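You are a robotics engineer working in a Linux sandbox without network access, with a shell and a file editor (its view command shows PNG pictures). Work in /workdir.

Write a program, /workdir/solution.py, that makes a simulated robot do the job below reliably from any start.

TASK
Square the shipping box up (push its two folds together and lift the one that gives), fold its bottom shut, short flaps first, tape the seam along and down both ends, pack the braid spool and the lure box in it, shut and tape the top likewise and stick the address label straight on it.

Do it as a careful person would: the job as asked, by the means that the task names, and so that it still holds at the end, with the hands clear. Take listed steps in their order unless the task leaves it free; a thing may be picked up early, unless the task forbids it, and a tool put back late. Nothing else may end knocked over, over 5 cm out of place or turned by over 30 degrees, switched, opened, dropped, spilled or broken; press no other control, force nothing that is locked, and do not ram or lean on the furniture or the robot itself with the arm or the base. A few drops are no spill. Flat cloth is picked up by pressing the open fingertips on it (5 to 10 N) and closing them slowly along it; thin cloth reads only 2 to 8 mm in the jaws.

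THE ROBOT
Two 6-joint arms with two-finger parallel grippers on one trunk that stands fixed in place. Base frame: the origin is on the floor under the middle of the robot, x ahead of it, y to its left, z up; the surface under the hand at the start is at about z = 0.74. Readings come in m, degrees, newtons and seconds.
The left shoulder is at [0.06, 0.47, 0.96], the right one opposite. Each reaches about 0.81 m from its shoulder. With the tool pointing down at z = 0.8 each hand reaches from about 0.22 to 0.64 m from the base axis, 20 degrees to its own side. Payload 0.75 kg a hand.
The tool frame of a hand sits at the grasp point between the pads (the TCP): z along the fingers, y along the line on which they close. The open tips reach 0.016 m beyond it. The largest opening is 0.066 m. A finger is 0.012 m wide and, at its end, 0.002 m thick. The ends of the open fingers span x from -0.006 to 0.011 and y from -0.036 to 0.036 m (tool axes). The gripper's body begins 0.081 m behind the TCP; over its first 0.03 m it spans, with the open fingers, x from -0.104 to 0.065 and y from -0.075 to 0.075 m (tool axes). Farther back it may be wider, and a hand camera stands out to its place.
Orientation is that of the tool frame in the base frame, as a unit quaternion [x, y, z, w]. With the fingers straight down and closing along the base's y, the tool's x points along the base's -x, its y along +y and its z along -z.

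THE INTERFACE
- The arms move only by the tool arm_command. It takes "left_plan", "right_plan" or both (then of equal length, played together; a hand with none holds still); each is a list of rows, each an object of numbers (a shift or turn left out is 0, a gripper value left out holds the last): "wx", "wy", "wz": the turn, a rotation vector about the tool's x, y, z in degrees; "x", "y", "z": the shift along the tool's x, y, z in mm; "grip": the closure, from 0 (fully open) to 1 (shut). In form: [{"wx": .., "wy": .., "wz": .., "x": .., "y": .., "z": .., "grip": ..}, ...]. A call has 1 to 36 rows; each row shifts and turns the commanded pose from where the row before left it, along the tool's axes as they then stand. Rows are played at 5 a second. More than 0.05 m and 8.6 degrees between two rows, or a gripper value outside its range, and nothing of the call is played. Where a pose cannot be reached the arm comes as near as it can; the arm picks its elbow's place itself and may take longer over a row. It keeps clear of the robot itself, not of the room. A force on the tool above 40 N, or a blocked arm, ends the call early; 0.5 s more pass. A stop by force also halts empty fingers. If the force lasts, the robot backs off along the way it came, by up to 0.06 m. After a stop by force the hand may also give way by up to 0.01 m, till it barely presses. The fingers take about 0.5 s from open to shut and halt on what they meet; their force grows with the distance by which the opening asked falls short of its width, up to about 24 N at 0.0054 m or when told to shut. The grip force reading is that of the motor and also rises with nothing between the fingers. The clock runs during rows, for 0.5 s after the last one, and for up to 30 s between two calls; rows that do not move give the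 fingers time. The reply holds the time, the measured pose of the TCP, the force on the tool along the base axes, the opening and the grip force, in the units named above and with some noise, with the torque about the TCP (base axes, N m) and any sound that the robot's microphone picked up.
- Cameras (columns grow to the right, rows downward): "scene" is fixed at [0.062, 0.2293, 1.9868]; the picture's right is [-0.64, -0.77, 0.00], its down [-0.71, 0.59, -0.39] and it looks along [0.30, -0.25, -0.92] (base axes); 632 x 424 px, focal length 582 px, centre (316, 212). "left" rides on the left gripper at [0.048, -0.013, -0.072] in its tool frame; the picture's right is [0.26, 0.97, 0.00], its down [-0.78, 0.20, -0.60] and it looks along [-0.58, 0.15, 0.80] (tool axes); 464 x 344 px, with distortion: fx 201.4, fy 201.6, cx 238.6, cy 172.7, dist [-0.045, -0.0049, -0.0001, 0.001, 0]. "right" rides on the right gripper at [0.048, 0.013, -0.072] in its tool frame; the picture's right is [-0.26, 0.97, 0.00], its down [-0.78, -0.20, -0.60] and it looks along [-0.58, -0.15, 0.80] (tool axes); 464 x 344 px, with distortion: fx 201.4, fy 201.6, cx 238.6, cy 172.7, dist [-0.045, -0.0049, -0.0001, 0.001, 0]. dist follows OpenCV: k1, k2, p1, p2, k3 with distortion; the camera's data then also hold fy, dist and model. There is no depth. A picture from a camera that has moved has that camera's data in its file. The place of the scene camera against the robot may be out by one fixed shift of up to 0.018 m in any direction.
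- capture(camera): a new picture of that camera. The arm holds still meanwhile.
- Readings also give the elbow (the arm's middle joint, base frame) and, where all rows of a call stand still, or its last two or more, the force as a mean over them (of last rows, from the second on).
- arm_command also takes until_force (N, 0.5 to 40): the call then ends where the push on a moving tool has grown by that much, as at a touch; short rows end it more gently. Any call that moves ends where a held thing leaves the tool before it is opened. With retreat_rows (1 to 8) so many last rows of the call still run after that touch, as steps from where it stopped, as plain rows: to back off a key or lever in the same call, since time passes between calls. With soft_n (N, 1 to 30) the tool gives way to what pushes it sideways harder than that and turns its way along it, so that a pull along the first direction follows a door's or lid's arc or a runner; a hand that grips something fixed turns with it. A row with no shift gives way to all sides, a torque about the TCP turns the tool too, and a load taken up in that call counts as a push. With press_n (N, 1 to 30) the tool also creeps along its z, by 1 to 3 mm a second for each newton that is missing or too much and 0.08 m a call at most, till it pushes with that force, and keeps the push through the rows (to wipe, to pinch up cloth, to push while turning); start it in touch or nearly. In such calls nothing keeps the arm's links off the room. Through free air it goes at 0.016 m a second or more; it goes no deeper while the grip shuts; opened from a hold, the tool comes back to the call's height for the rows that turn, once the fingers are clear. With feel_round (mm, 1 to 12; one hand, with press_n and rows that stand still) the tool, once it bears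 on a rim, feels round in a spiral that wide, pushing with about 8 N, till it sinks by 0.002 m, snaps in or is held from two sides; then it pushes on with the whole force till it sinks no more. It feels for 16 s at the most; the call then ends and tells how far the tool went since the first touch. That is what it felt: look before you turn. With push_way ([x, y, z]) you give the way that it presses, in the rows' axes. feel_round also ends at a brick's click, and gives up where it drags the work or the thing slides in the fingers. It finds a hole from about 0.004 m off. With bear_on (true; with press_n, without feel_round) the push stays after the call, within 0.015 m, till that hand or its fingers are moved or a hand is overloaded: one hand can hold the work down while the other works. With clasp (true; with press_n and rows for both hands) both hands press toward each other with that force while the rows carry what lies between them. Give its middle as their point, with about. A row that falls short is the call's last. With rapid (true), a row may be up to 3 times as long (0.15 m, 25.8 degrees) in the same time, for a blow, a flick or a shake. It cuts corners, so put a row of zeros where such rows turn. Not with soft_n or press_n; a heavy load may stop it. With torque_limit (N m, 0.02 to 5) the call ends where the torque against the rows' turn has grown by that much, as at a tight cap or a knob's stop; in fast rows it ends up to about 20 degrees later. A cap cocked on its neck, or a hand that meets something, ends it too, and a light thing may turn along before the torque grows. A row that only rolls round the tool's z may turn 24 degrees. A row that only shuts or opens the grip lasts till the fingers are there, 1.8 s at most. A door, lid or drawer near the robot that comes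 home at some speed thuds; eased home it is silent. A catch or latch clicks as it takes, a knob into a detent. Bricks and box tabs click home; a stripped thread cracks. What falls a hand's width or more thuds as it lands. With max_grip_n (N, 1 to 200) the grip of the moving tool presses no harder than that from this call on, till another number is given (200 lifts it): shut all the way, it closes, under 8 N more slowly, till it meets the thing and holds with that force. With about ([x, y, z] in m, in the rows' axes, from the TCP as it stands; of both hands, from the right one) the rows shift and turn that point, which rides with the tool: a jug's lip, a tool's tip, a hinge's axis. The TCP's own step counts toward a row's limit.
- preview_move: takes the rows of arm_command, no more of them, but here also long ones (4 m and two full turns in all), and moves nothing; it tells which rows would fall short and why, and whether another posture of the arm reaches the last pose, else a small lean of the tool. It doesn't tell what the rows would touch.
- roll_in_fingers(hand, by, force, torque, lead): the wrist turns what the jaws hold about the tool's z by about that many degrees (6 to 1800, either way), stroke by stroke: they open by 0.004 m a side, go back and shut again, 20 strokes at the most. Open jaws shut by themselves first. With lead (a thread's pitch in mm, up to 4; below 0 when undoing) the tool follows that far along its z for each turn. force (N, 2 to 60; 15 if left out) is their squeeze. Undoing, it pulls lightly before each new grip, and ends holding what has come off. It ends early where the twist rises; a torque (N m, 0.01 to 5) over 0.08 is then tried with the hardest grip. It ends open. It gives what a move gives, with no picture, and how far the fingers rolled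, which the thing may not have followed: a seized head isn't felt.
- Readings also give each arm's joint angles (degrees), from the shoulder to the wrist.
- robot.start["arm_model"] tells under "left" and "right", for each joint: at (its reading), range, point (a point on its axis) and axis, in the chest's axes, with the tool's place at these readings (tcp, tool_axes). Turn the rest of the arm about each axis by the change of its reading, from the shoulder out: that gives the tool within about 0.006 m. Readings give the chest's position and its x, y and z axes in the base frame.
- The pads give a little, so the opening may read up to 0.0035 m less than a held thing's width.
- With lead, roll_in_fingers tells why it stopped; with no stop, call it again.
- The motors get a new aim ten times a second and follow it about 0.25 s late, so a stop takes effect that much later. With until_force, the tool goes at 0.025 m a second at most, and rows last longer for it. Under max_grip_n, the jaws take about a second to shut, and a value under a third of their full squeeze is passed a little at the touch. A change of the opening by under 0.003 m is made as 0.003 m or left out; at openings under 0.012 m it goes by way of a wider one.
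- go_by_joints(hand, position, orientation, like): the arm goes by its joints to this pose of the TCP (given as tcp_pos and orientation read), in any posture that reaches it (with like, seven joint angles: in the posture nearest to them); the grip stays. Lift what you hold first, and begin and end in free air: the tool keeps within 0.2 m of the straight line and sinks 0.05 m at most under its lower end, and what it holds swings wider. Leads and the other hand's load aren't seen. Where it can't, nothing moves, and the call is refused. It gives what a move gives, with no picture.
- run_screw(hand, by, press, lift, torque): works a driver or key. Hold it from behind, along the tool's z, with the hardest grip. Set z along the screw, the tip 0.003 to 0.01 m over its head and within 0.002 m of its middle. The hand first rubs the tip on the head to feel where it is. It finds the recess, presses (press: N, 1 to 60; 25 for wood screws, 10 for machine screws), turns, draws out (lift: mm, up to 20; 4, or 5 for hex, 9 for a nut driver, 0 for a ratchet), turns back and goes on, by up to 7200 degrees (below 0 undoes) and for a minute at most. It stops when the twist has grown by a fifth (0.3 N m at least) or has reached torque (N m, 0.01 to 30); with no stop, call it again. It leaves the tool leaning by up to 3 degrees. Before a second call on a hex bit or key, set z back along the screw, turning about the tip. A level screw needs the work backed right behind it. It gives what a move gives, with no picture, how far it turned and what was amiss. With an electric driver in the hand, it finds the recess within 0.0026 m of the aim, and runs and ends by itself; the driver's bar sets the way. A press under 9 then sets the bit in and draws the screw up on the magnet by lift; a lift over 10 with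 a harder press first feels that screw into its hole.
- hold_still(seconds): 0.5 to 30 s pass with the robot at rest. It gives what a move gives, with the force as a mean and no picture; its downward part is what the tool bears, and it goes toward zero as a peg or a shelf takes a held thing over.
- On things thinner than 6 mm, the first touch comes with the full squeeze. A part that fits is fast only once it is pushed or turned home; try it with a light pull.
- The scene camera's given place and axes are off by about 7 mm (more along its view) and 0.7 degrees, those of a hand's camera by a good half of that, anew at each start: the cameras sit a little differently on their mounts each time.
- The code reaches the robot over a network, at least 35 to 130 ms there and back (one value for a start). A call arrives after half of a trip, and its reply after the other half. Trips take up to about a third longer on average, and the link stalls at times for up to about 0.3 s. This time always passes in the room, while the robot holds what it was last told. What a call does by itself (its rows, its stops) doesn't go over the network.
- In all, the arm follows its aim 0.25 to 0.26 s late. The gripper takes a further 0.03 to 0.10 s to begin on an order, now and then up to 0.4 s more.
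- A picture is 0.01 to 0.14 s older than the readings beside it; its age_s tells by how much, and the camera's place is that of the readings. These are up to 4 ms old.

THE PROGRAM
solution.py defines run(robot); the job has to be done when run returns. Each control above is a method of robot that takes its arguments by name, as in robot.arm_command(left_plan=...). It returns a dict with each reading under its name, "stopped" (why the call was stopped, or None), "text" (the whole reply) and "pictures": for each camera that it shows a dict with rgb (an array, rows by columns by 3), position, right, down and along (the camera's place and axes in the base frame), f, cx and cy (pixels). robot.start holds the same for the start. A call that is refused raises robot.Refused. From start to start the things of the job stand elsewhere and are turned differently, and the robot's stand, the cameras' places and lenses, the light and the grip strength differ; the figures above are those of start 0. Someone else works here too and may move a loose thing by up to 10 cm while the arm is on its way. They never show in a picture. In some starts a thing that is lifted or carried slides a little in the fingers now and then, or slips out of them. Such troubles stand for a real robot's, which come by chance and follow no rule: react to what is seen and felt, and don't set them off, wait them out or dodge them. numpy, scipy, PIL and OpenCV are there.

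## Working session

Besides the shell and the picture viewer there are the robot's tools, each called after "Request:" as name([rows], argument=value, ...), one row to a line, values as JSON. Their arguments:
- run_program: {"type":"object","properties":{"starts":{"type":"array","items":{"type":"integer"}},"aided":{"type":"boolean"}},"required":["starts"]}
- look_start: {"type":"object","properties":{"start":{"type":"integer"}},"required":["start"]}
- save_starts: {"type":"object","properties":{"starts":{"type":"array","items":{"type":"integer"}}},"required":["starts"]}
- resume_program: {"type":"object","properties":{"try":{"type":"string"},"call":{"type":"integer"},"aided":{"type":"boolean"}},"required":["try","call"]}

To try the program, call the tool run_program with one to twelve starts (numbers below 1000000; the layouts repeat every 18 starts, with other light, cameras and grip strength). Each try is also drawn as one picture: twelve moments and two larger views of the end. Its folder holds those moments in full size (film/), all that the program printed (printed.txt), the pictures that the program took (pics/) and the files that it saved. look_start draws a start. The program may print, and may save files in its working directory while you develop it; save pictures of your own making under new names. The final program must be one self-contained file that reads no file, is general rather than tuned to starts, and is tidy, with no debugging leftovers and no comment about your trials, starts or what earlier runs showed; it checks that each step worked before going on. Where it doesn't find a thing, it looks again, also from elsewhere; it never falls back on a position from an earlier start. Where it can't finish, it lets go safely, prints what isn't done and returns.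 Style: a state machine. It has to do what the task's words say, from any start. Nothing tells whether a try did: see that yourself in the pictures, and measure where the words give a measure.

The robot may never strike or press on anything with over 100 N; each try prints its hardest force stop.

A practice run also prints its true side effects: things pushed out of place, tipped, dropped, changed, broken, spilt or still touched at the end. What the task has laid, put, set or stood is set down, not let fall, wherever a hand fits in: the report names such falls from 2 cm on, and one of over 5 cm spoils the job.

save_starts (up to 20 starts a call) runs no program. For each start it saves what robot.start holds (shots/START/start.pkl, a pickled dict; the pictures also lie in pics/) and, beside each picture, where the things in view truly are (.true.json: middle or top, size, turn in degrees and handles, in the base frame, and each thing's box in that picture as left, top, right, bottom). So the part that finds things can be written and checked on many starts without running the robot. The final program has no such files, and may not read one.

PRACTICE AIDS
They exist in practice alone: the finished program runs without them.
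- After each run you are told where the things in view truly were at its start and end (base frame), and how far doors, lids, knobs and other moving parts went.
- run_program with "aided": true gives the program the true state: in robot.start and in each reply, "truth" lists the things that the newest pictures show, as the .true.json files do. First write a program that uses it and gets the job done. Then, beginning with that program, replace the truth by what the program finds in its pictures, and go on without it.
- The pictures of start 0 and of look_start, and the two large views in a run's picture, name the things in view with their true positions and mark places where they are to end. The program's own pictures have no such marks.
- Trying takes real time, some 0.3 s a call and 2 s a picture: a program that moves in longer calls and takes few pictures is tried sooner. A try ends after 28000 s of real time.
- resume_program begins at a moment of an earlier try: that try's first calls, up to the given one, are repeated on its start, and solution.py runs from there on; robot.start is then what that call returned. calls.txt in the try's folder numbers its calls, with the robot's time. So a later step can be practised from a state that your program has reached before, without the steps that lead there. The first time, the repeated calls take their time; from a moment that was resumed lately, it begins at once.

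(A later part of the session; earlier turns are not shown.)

View /tmp/m0.png

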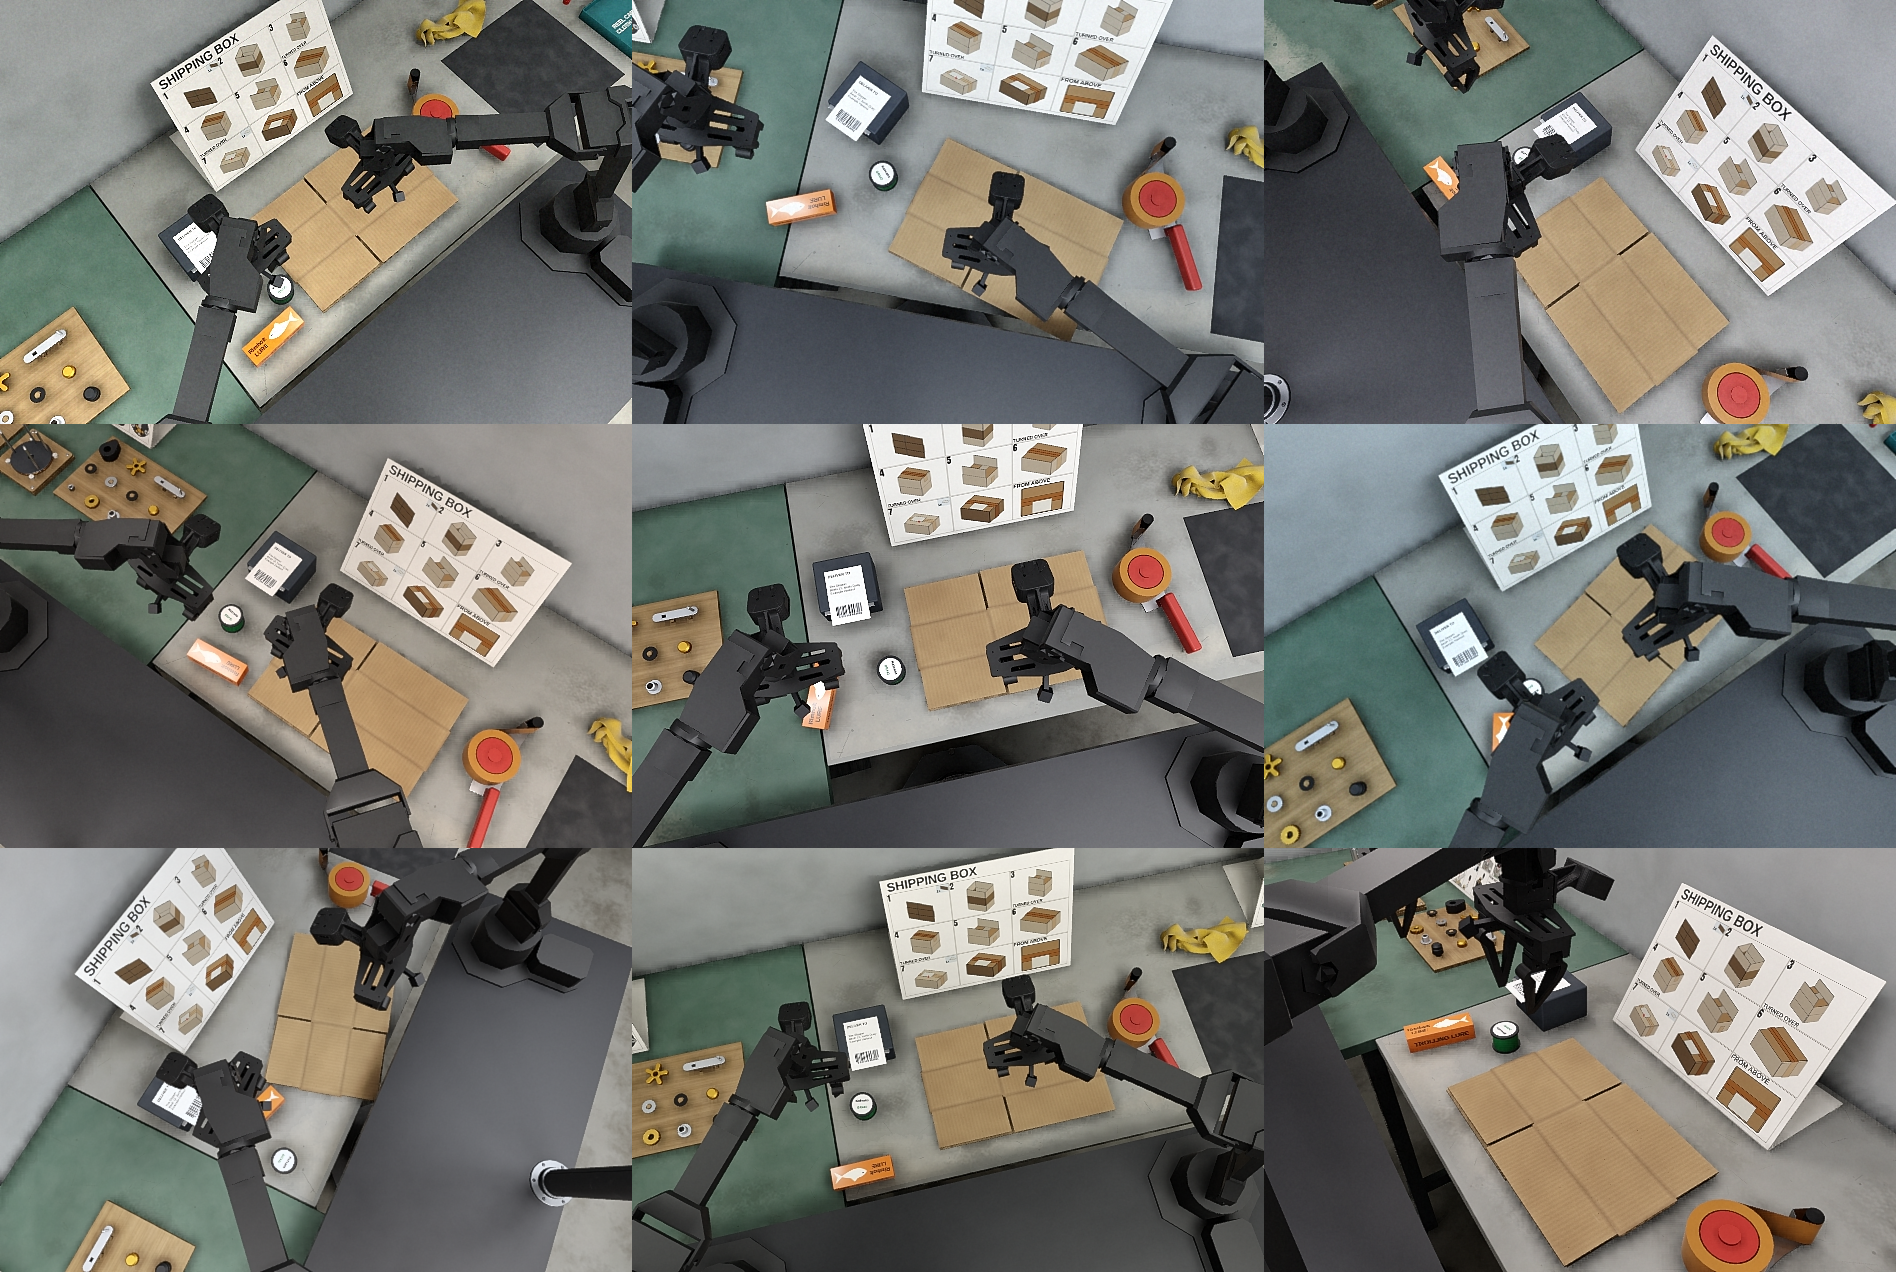

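View /tmp/m1.png

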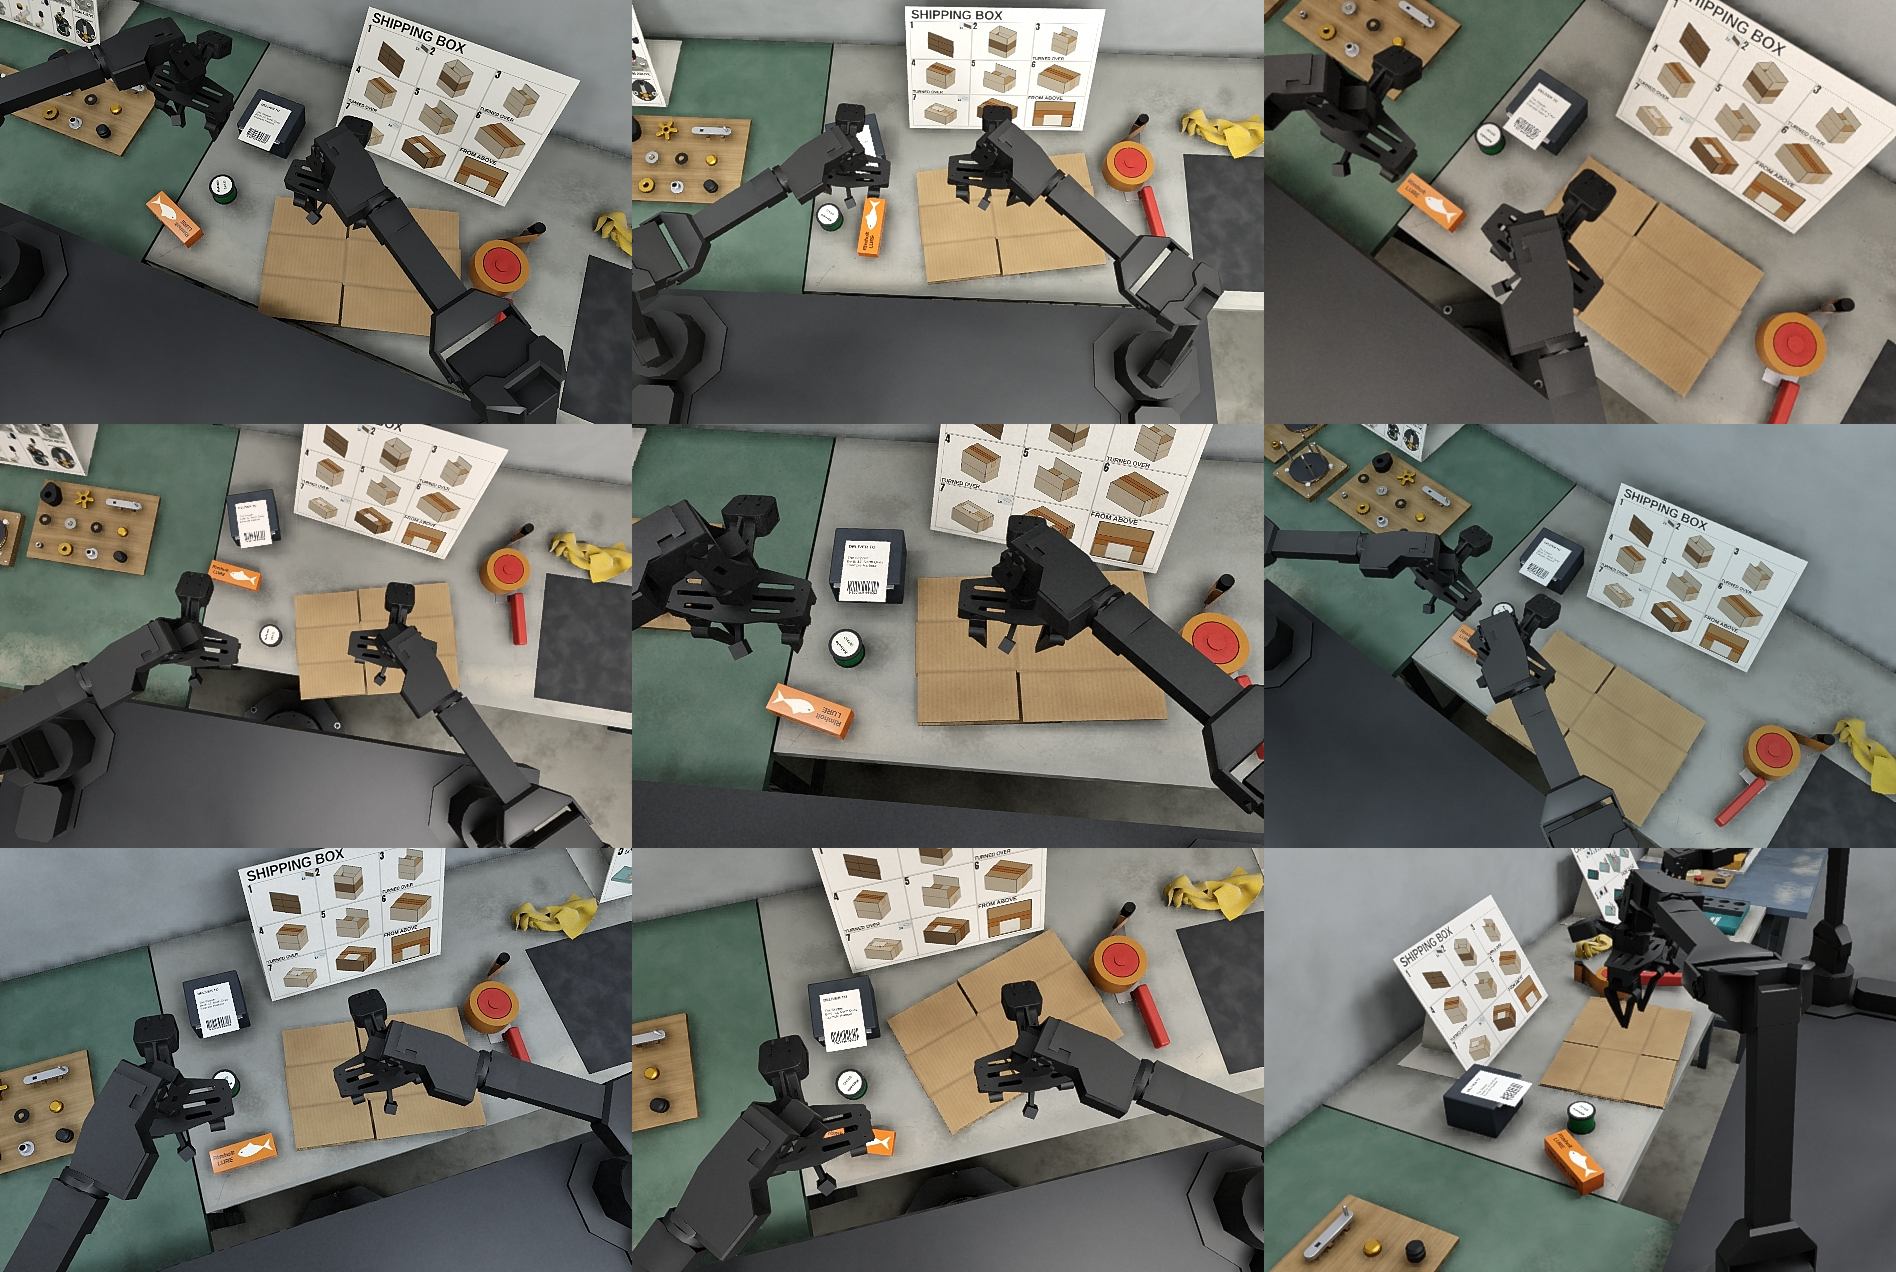

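```bash
mkdir -p /workdir/dev; cd /workdir/dev; cat > lib0.py <<'EOF'
import math, time, json
import numpy as np
import cv2
from scipy.spatial.transform import Rotation as Rot

def unit(v):
    v = np.asarray(v, float); return v / np.linalg.norm(v)
def frame(z, y):
    z = unit(z); y = np.asarray(y, float); y = unit(y - z * (y @ z))
    return np.column_stack([np.cross(y, z), y, z])
def frame_x(z, x):
    z = unit(z); x = np.asarray(x, float); x = unit(x - z * (x @ z))
    return np.column_stack([x, np.cross(z, x), z])
def rot(axis, deg):
    return Rot.from_rotvec(unit(axis) * math.radians(deg)).as_matrix()
DOWN = frame([0,0,-1],[0,1,0])

class Bot:
    def __init__(s, robot):
        s.r = robot; s.last = robot.start
        s.cmd = {h: s.pose(h) for h in ('left','right')}
    def pose(s, h):
        return np.array(s.last[h+'_tcp_pos'], float), Rot.from_quat(s.last[h+'_orientation']).as_matrix()
    def rows(s, h, way, n):
        p0,R0 = s.cmd[h]; p1,R1 = way
        rv = Rot.from_matrix(R0.T@R1).as_rotvec()/n
        out=[]; R=R0
        for i in range(n):
            d = R.T@(p1-p0)/n*1000
            out.append(dict(x=float(d[0]),y=float(d[1]),z=float(d[2]),wx=math.degrees(rv[0]),wy=math.degrees(rv[1]),wz=math.degrees(rv[2])))
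            R = R@Rot.from_rotvec(rv).as_matrix()
        return out
    def move(s, step=0.03, ang=7, grip=None, n=1, **kw):
        t = {h:kw.pop(h) for h in ('left','right') if h in kw}
        t = {h:(np.array(p,float), s.cmd[h][1] if R is None else R) for h,(p,R) in t.items()}
        for h,(p,R) in t.items():
            p0,R0=s.cmd[h]
            n=max(n,math.ceil(np.linalg.norm(p-p0)/step),math.ceil(math.degrees(Rot.from_matrix(R0.T@R).magnitude())/ang))
        plans={h:s.rows(h,w,n) for h,w in t.items()}
        if grip:
            for h,g in grip.items():
                plans.setdefault(h,[{} for _ in range(n)])
                for r in plans[h]: r['grip']=g
        for i in range(0,n,36):
            s.last = s.r.arm_command(**{h+'_plan':p[i:i+36] for h,p in plans.items()},**kw)
            if s.last['stopped']: break
        for h,w in t.items(): s.cmd[h]=w
        if s.last['stopped']:
            print('STOP',s.last['stopped'])
            for h in plans: s.cmd[h]=s.pose(h)
        for h in plans:
            p,R=s.pose(h)
            print(f"t={s.last['t']:.1f} {h} at {p.round(4)} err {((p-s.cmd[h][0])*1000).round(1)} rot {np.degrees(Rot.from_matrix(R@s.cmd[h][1].T).as_rotvec()).round(1)} F {s.last[h+'_ft_force']} w {s.last[h+'_gripper_width']} q {s.last[h+'_joint angles']}")
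        return s.last
    def cap(s,c):
        s.last = s.r.capture(camera=c); return s.last['pictures'][c]
EOF
cat > e1.py <<'EOF'
def run(robot):
    b=Bot(robot)
    print([a for a in dir(robot) if not a.startswith('_')])
    t0=time.time()
    r=b.move(left=([0.33,0.25,1.0],DOWN), right=([0.50,-0.175,1.0],frame([0.5,0,-1],[0,1,0])))
    print(r['text']); print(r.keys(), r['pictures'].keys(), time.time()-t0)
    b.cap('right'); print(b.last['text'], b.last.keys(), time.time()-t0)
    b.move(right=([0.56,-0.28,0.95],frame([0.3,0,-1],[0,1,0]))); b.cap('right')
    b.move(right=([0.56,-0.08,0.95],frame([0.3,0,-1],[0,1,0]))); b.cap('right')
    b.move(right=([0.56,-0.175,0.88],frame([0.3,0,-1],[0,1,0]))); b.cap('right')
    b.move(right=([0.40,-0.3,1.0],DOWN))
    b.move(right=([0.36,-0.49,0.9],DOWN), left=([0.42,0.14,0.9],DOWN)); b.cap('right'); b.cap('left'); b.cap('scene')
    b.move(right=([0.44,-0.49,0.86],DOWN), left=([0.40,0.16,0.83],frame([0.6,0,-1],[0,1,0]))); b.cap('right'); b.cap('left')
    b.move(right=([0.44,-0.49,0.9],DOWN), left=([0.40,0.16,0.95],DOWN))
    R=rot([0,0,1],-90)@DOWN
    b.move(right=([0.46,-0.36,0.82],R), left=([0.50,0.27,0.95],R)); b.cap('right')
    b.move(right=([0.46,-0.40,0.80],R), left=([0.50,0.26,0.80],R)); b.cap('right'); b.cap('left')
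    b.move(right=([0.50,-0.42,0.85],R), left=([0.50,0.26,0.95],R)); b.cap('right'); b.cap('left')
    print(robot.preview_move(right_plan=[dict(x=300,y=200,z=-100)]))
    print(time.time()-t0)
EOF
cat lib0.py e1.py > ../solution.py
```

```text
(no output)
```

Request:
run_program(starts=[0], aided=true)

```text
start 0: the program ran to its end; ended at 22 s after 26 calls; force stops 0; side effects: none; picture: runs/002_start0/film.png
truly, at the start (base frame, m): shipping box middle [0.4, -0.09, 0.742], turned -90.0 degrees; braid spool middle [0.358, 0.067, 0.76], turned -87.0 degrees; shipping box inside top [0.355, -0.09, 0.828], turned -90.0 degrees; lure box middle [0.29, 0.14, 0.757], turned -87.0 degrees; address label middle [0.52, 0.14, 0.815], turned -90.0 degrees; shipping box front bottom flap middle [0.306, -0.09, 0.742], turned to 0.0 degrees (shut 90.0, open 0.0); shipping box left bottom flap middle [0.31, -0.055, 0.749], turned to 0.0 degrees (shut 90.0, open 0.0); shipping box back bottom flap middle [0.306, -0.26, 0.752], turned to 0.0 degrees (shut 90.0, open 0.0); shipping box left wall middle [0.4, -0.055, 0.749], turned to 2.0 degrees (shut 90.0, open 0.0); shipping box back wall middle [0.4, -0.26, 0.752], turned to 178.0 degrees (shut 90.0, open 0.0); shipping box front top flap middle [0.494, -0.09, 0.742], turned to 0.0 degrees (shut 90.0, open 0.0); shipping box left top flap middle [0.49, -0.055, 0.749], turned to 0.0 degrees (shut 90.0, open 0.0); shipping box back top flap middle [0.494, -0.26, 0.752], turned to 0.0 degrees (shut 90.0, open 0.0); label feeder middle [0.546, 0.14, 0.777], turned -90.0 degrees; red tape gun middle [0.414, -0.491, 0.769], turned 10.0 degrees; leaflet middle [0.734, -0.175, 0.873], turned -90.0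 degrees
truly, at the end (base frame, m): shipping box middle [0.4, -0.09, 0.742], turned -90.0 degrees; braid spool middle [0.358, 0.067, 0.76], turned -87.0 degrees; shipping box inside top [0.355, -0.09, 0.828], turned -90.0 degrees; lure box middle [0.29, 0.14, 0.757], turned -87.0 degrees; address label middle [0.52, 0.14, 0.815], turned -90.0 degrees; red tape gun middle [0.415, -0.493, 0.769], turned 10.0 degrees; shipping box right top flap middle [0.49, -0.295, 0.745], turned to -0.0 degrees (shut 90.0, open 0.0); shipping box right wall middle [0.4, -0.295, 0.745], turned to 2.0 degrees (shut 90.0, open 0.0); shipping box back top flap middle [0.494, -0.26, 0.752], turned to 0.0 degrees (shut 90.0, open 0.0); label feeder middle [0.546, 0.14, 0.777], turned -90.0 degrees; shipping box back wall middle [0.4, -0.26, 0.752], turned to 178.0 degrees (shut 90.0, open 0.0); shipping box right bottom flap middle [0.31, -0.295, 0.745], turned to -0.0 degrees (shut 90.0, open 0.0); shipping box back bottom flap middle [0.306, -0.26, 0.752], turned to 0.0 degrees (shut 90.0, open 0.0); black crank grip middle [0.43, 0.485, 0.766], turned -90.0 degrees; gold cap nut middle [0.5, 0.5, 0.757], turned -90.0 degrees; crank arm middle [0.573, 0.51, 0.772], turned 180.0 degrees
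truly, parts that move: shipping box front bottom flap turns from 90 (shut) to 0 (open) degrees: 0 at the start, 0 to 0 on the way, 0 at the end; shipping box left bottom flap turns from 90 (shut) to 0 (open) degrees: 0 at the start, 0 to 0 on the way, 0 at the end; shipping box back bottom flap turns from 90 (shut) to 0 (open) degrees: 0 at the start, 0 to 0 on the way, 0 at the end; shipping box left wall turns from 90 (shut) to 0 (open) degrees: 2 at the start, 2 to 2 on the way, 2 at the end; shipping box back wall turns from 90 (shut) to 0 (open) degrees: 178 at the start, 178 to 178 on the way, 178 at the end; shipping box front top flap turns from 90 (shut) to 0 (open) degrees: 0 at the start, 0 to 0 on the way, 0 at the end; shipping box left top flap turns from 90 (shut) to 0 (open) degrees: 0 at the start, 0 to 0 on the way, 0 at the end; shipping box back top flap turns from 90 (shut) to 0 (open) degrees: 0 at the start, 0 to 0 on the way, 0 at the end
56, 0.04], 'yaw': -87.0, 'tilt': 0, 'foot_top_z': [0.74, 0.78]}, {'name': 'shipping box inside', 'top': [0.355, -0.09, 0.828], 'size': [0.228, 0.158], 'yaw': -90.0}, {'name': 'lure box', 'centre': [0.29, 0.14, 0.757], 'size': [0.13, 0.045, 0.035], 'yaw': -87.0, 'tilt': 0, 'foot_top_z': [0.74, 0.775]}, {'name': 'address label', 'centre': [0.52, 0.14, 0.815], 'size': [0.076, 0.114, 0.0], 'yaw': -90.0, 'tilt': 0, 'foot_top_z': [0.814, 0.816]}, {'name': 'red tape gun', 'centre': [0.415, -0.493, 0.769], 'size': [0.307, 0.125, 0.058], 'yaw': 10.0, 'tilt': 0, 'foot_top_z': [0.74, 0.798], 'handles': [[0.326, -0.526, 0.769]]}, {'name': 'shipping box right top flap', 'centre': [0.49, -0.295, 0.745], 'handles': [[0.525, -0.295, 0.745]], 'moves': 'turns', 'axis': [0.0, -1.0, 0.03], 'pivot': [0.447, -0.295, 0.745], 'now': -0.0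, 'shut_open': [90.0, 0.0]}, {'name': 'shipping box right wall', 'centre': [0.4, -0.295, 0.745], 'moves': 'turns', 'axis': [-1.0, 0.0, 0.0], 'pivot': [0.4, -0.21, 0.743], 'now': 2.0, 'shut_open': [90.0, 0.0]}, {'name': 'shipping box back top flap', 'centre': [0.494, -0.26, 0.752], 'handles': [[0.529, -0.26, 0.752]], 'moves': 'turns', 'axis': [0.0, 1.0, 0.0], 'pivot': [0.451, -0.26, 0.752], 'now': 0.0, 'shut_open': [90.0, 0.0]}, {'name': 'label feeder', 'centre': [0.546, 0.14, 0.777], 'size': [0.12, 0.118, 0.075], 'yaw': -90.0, 'tilt': 0, 'foot_top_z': [0.74, 0.815]}, {'name': 'shipping box back wall', 'centre': [0.4, -0.26, 0.752], 'moves': 'turns', 'axis': [-1.0, 0.0, 0.0], 'pivot': [0.4, -0.38, 0.75], 'now': 178.0, 'shut_open': [90.0, 0.0]}, {'name': 'shipping box right bottom flap', 'centre': [0.31, -0.295, 0.745], 'handles': [[0.275, -0.268, 0.744]], 'moves': 'turns', 'axis': [0.0, 1.0, -0.03], 'pivot': [0.353, -0.295, 0.745], 'now': -0.0, 'shut_open': [90.0, 0.0]}, {'name': 'shipping box back bottom flap', 'centre': [0.306, -0.26, 0.752], 'handles': [[0.271, -0.299, 0.752]], 'moves': 'turns', 'axis': [0.0, -1.0, 0.0], 'pivot': [0.349, -0.26, 0.752], 'now': 0.0, 'shut_open': [90.0, 0.0]}, {'name': 'black crank grip', 'centre': [0.43, 0.485, 0.766], 'size': [0.028, 0.028, 0.032], 'yaw': -90.0, 'tilt': 0, 'foot_top_z': [0.75, 0.782]}, {'name': 'gold cap nut', 'centre': [0.5, 0.5, 0.757], 'size': [0.025, 0.025, 0.014], 'yaw': -90.0, 'tilt': 0, 'foot_top_z': [0.75, 0.764]}, {'name': 'crank arm', 'centre': [0.573, 0.51, 0.772], 'size': [0.018, 0.095, 0.03], 'yaw': 180.0, 'tilt': 0, 'foot_top_z': [0.757, 0.787]}], 'pictures': {}}
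22.871206045150757
```

```bash
cd /workdir/runs/002_start0; ls . pics film; cut -c1-330 printed.txt | head -90; head -30 calls.txt | cut -c1-200
```

```text
.:
calls.txt
film
film.png
pics
printed.txt
solution.py

film:
00_0s.png
01_0s.png
02_6s.png
03_6s.png
04_12s.png
05_12s.png
06_12s.png
07_12s.png
08_19s.png
09_19s.png
10_22s.png
11_22s.png

pics:
000_left.json
000_left.png
000_right.json
000_right.png
000_scene.json
000_scene.png
002_right.json
002_right.png
004_right.json
004_right.png
007_right.json
007_right.png
009_right.json
009_right.png
013_right.json
013_right.png
014_left.json
014_left.png
015_scene.json
015_scene.png
017_right.json
017_right.png
018_left.json
018_left.png
022_right.json
022_right.png
024_right.json
024_right.png
025_left.json
025_left.png
027_right.json
027_right.png
028_left.json
028_left.png
['Refused', 'start']
t=1.9 left at [0.3303 0.2481 0.9994] err [ 0.3 -1.9 -0.6] rot [-0.1  0.2  0.1] F [4.7, -5.3, 1.2] w 0.066 q [39.2, -0.5, 0.0, 102.3, 0.3, 78.4, 39.2]
t=1.9 right at [ 0.4955 -0.1755  0.9998] err [-4.5 -0.5 -0.2] rot [ 0.3  0.7 -0.3] F [-5.8, -5.6, -1.7] w 0.066 q [40.1, 20.0, 0.0, 78.1, -18.2, 62.7, 46.1]
t: 1.9
left_tcp_pos: [0.3303, 0.2481, 0.9994]
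left_orientation: [-0.001, 1.0, -0.001, -0.002]
left_ft_force: [4.7, -5.3, 1.2]
left_wrist_torque: [0.04, 0.09, 0.09]
left_gripper_width: 0.066
left_grip_force: 0.1
left_joint angles: [39.2, -0.5, 0.0, 102.3, 0.3, 78.4, 39.2]
left_elbow: [0.1042, 0.4341, 1.2607]
right_tcp_pos: [0.4955, -0.1755, 0.9998]
right_orientation: [0.003, 0.975, 0.002, 0.224]
right_ft_force: [-5.8, -5.6, -1.7]
right_wrist_torque: [-0.01, 0.09, -0.06]
right_gripper_width: 0.066
right_grip_force: 0.0
right_joint angles: [40.1, 20.0, 0.0, 78.1, -18.2, 62.7, 46.1]
right_elbow: [0.1809, -0.3681, 1.222]
left joints allow a turn about the tool's z of: [210.0, -130.0]
right joints allow a turn about the tool's z of: [130.0, -220.0]
chest position: [-0.0, -0.0, 0.96]
chest axes: [[1.0, 0.0, 0.0], [0.0, 1.0, 0.0], [0.0, 0.0, 1.0]]
dict_keys(['stopped', 'text', 't', 'left_tcp_pos', 'left_orientation', 'left_ft_force', 'left_wrist_torque', 'left_gripper_width', 'left_grip_force', 'left_joint angles', 'left_elbow', 'right_tcp_pos', 'right_orientation', 'right_ft_force', 'right_wrist_torque', 'right_gripper_width', 'right_grip_force', 'right_joint angles', 'r
taken dict_keys(['stopped', 'text', 'taken', 'truth', 'pictures']) 1.7786493301391602
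t=3.7 right at [ 0.5561 -0.28    0.9521] err [-3.9  0.   2.1] rot [ 0.6  0.5 -0.3] F [-8.6, -3.3, -1.6] w 0.066 q [23.1, 26.0, 0.0, 75.4, -6.5, 63.7, 25.5]
t=5.8 right at [ 0.5604 -0.1025  0.9502] err [  0.4 -22.5   0.2] rot [-0.   0.8  0.2] F [-3.9, -3.2, 0.4] w 0.066 q [39.5, 59.4, 0.0, 15.0, -10.0, 93.2, 37.6]
t=7.5 right at [ 0.559  -0.1949  0.8704] err [ -1.  -19.9  -9.6] rot [-0.2  1.2 -0.4] F [10.1, 6.8, -1.7] w 0.066 q [31.7, 39.8, 0.0, 67.5, -9.6, 60.0, 35.9]
t=9.8 right at [ 0.4013 -0.3194  0.9979] err [  1.3 -19.4  -2.1] rot [0.3 0.3 0. ] F [6.0, 3.1, 0.6] w 0.066 q [23.6, 3.8, 0.0, 97.3, 0.4, 79.1, 23.5]
t=11.9 left at [0.419  0.1428 0.9011] err [-1.   2.8  1.1] rot [-0.1  0.1 -0.1] F [-5.8, 7.1, -1.2] w 0.066 q [42.3, 29.6, 0.0, 78.0, 0.2, 72.5, 42.1]
t=11.9 right at [ 0.3623 -0.5087  0.9021] err [  2.3 -18.7   2.1] rot [ 0.9 -0.5  0. ] F [0.4, 0.0, 2.3] w 0.066 q [-7.9, -1.9, 0.0, 124.1, 1.1, 57.5, -8.6]
t=13.7 left at [0.4005 0.1609 0.8279] err [ 0.5  0.9 -2.1] rot [0.  0.6 0.4] F [3.7, -5.3, -2.7] w 0.066 q [52.3, 24.1, 0.0, 110.1, -44.8, 34.9, 87.7]
t=13.7 right at [ 0.434  -0.5115  0.8579] err [ -6.  -21.5  -2.1] rot [1.  0.5 0.2] F [-6.3, -0.4, 0.8] w 0.066 q [-6.9, 15.1, 0.0, 110.9, 1.2, 54.6, -7.8]
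t=15.4 left at [0.3967 0.1616 0.9506] err [-3.3  1.6  0.6] rot [-0.1 -0.1  0.2] F [-5.9, 4.8, -2.1] w 0.066 q [42.5, 21.2, 0.0, 81.9, 0.0, 76.8, 42.6]
t=15.4 right at [ 0.4343 -0.5115  0.8887] err [ -5.7 -21.5 -11.3] rot [1.3 1.6 0.2] F [-0.4, -0.4, -3.4] w 0.066 q [-6.9, 12.6, 0.0, 107.7, 1.2, 61.4, -7.7]
t=18.6 left at [0.4956 0.269  0.9491] err [-4.4 -1.  -0.9] rot [-0.4  0.4  0.3] F [-8.8, 2.9, -2.1] w 0.066 q [24.6, 26.1, 0.0, 74.4, 0.5, 79.7, -65.3]
t=18.6 right at [ 0.4571 -0.3819  0.8205] err [ -2.9 -21.9   0.5] rot [0.9 0.2 0.2] F [-3.8, -0.9, 1.1] w 0.066 q [12.0, 23.7, 0.0, 105.7, 1.3, 50.7, 101.0]
t=20.4 left at [0.5011 0.2586 0.8055] err [ 1.1 -1.4  5.5] rot [-0.6 -0.3 -0. ] F [2.3, -0.4, 1.9] w 0.066 q [25.4, 37.7, 0.0, 83.5, 0.5, 58.2, -65.0]
t=20.4 right at [ 0.4625 -0.4171  0.8031] err [  2.5 -17.1   3.1] rot [ 0.9 -0.6  0.1] F [1.0, 0.8, 2.6] w 0.066 q [7.1, 25.3, 0.0, 107.2, 1.2, 46.7, 96.1]
t=22.1 left at [0.496  0.2611 0.9365] err [ -4.    1.1 -13.5] rot [ 0.2  1.6 -0. ] F [0.5, 0.0, -3.0] w 0.066 q [25.4, 28.3, 0.0, 73.1, 0.5, 80.0, -64.8]
t=22.1 right at [ 0.4959 -0.4385  0.8474] err [ -4.1 -18.5  -2.6] rot [ 1.   0.2 -0. ] F [-7.6, 0.6, 0.6] w 0.066 q [3.6, 25.4, 0.0, 96.4, 1.3, 58.3, 92.9]
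{'stopped': None, 'text': 'right hand would fall short: row 1 (row 1: the arm is stretched; short by 0.161 m and 0.0 degrees; no clear posture reaches the last pose from here)', 'right hand would fall short': 'row 1 (row 1: the arm is stretched; short by 0.161 m and 0.0 degrees; no clear posture reaches the last pose from here)'
22.871206045150757
1 1.9 s arm_command
2 2.0 s capture
3 3.7 s arm_command
4 3.7 s capture
5 5.8 s arm_command
6 5.8 s capture
7 7.5 s arm_command
8 7.5 s capture
9 9.8 s arm_command
10 11.9 s arm_command
11 12.0 s capture
12 12.0 s capture
13 12.1 s capture
14 13.7 s arm_command
15 13.7 s capture
16 13.8 s capture
17 15.4 s arm_command
18 18.6 s arm_command
19 18.7 s capture
20 20.4 s arm_command
21 20.5 s capture
22 20.5 s capture
23 22.1 s arm_command
24 22.1 s capture
25 22.2 s capture
26 22.3 s preview_move
```

View /workdir/runs/002_start0/film.png

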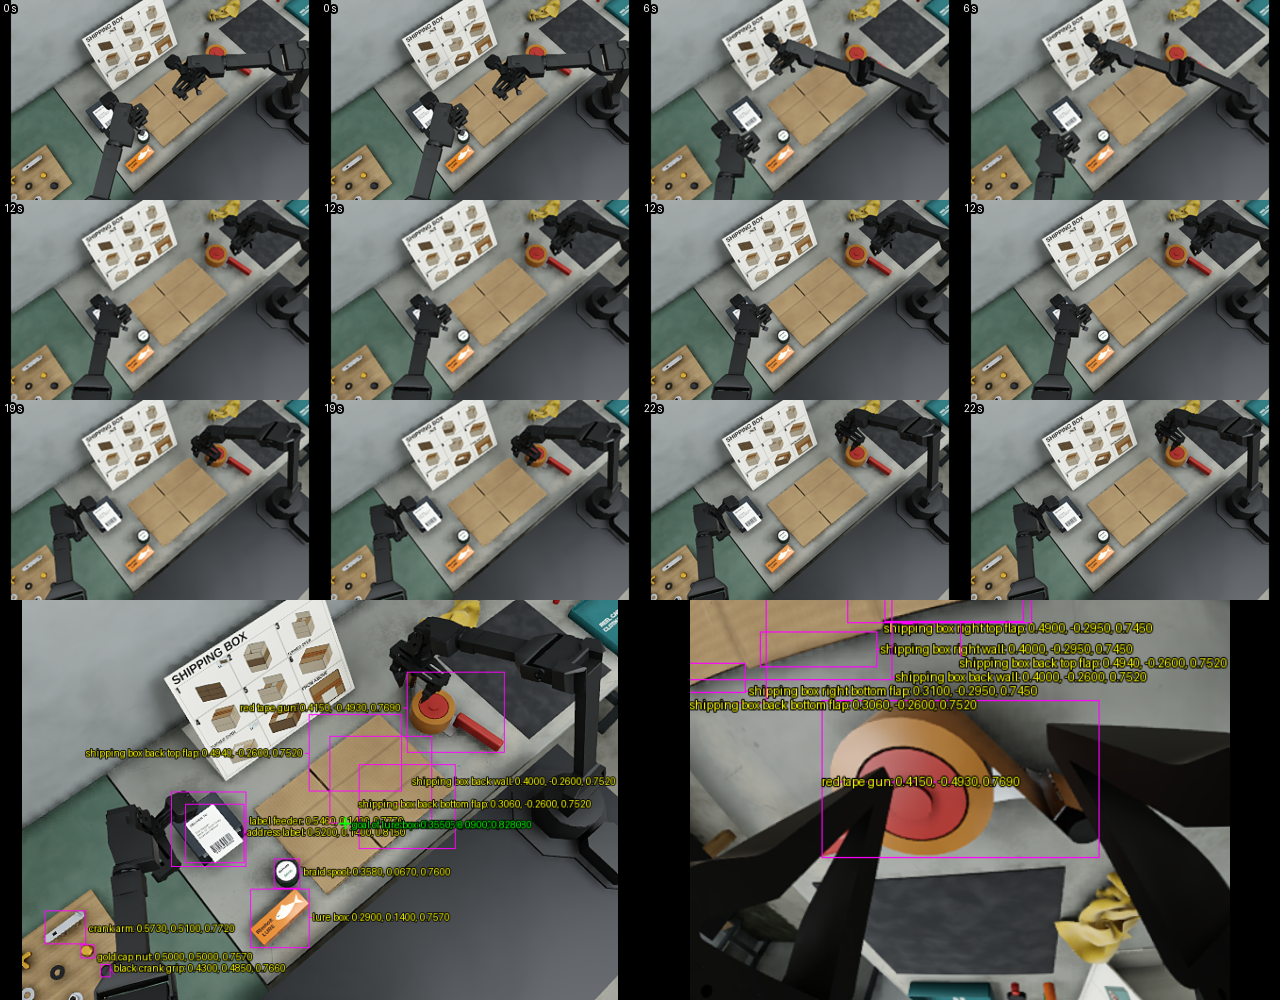

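```bash
cd /workdir/dev; cat > mont.py <<'EOF'
import sys
from PIL import Image, ImageDraw
# usage: mont.py out cols scale files...   (file may end in @rot180 or @l,t,r,b)
out,cols,sc=sys.argv[1],int(sys.argv[2]),float(sys.argv[3])
ims=[]
for f in sys.argv[4:]:
    p=f.split('@'); im=Image.open(p[0]).convert('RGB')
    for o in p[1:]:
        im=im.rotate(180) if o=='r' else im.crop(tuple(map(int,o.split(','))))
    im=im.resize((int(im.width*sc),int(im.height*sc)),Image.LANCZOS)
    ImageDraw.Draw(im).text((2,2),p[0].split('/')[-1],fill=(255,255,0))
    ims.append(im)
w=max(i.width for i in ims);h=max(i.height for i in ims)
W=Image.new('RGB',(w*cols,h*((len(ims)+cols-1)//cols)))
for k,i in enumerate(ims): W.paste(i,((k%cols)*w,(k//cols)*h))
W.save(out)
EOF
P=../runs/002_start0/pics; python3 mont.py /tmp/a.png 2 2 $P/002_right.png@r $P/004_right.png@r $P/007_right.png@r $P/009_right.png@r; python3 mont.py /tmp/b.png 3 1.4 $P/013_right.png $P/017_right.png $P/022_right.png $P/024_right.png $P/027_right.png $P/014_left.png $P/018_left.png $P/025_left.png $P/028_left.png
```

```text
(no output)
```

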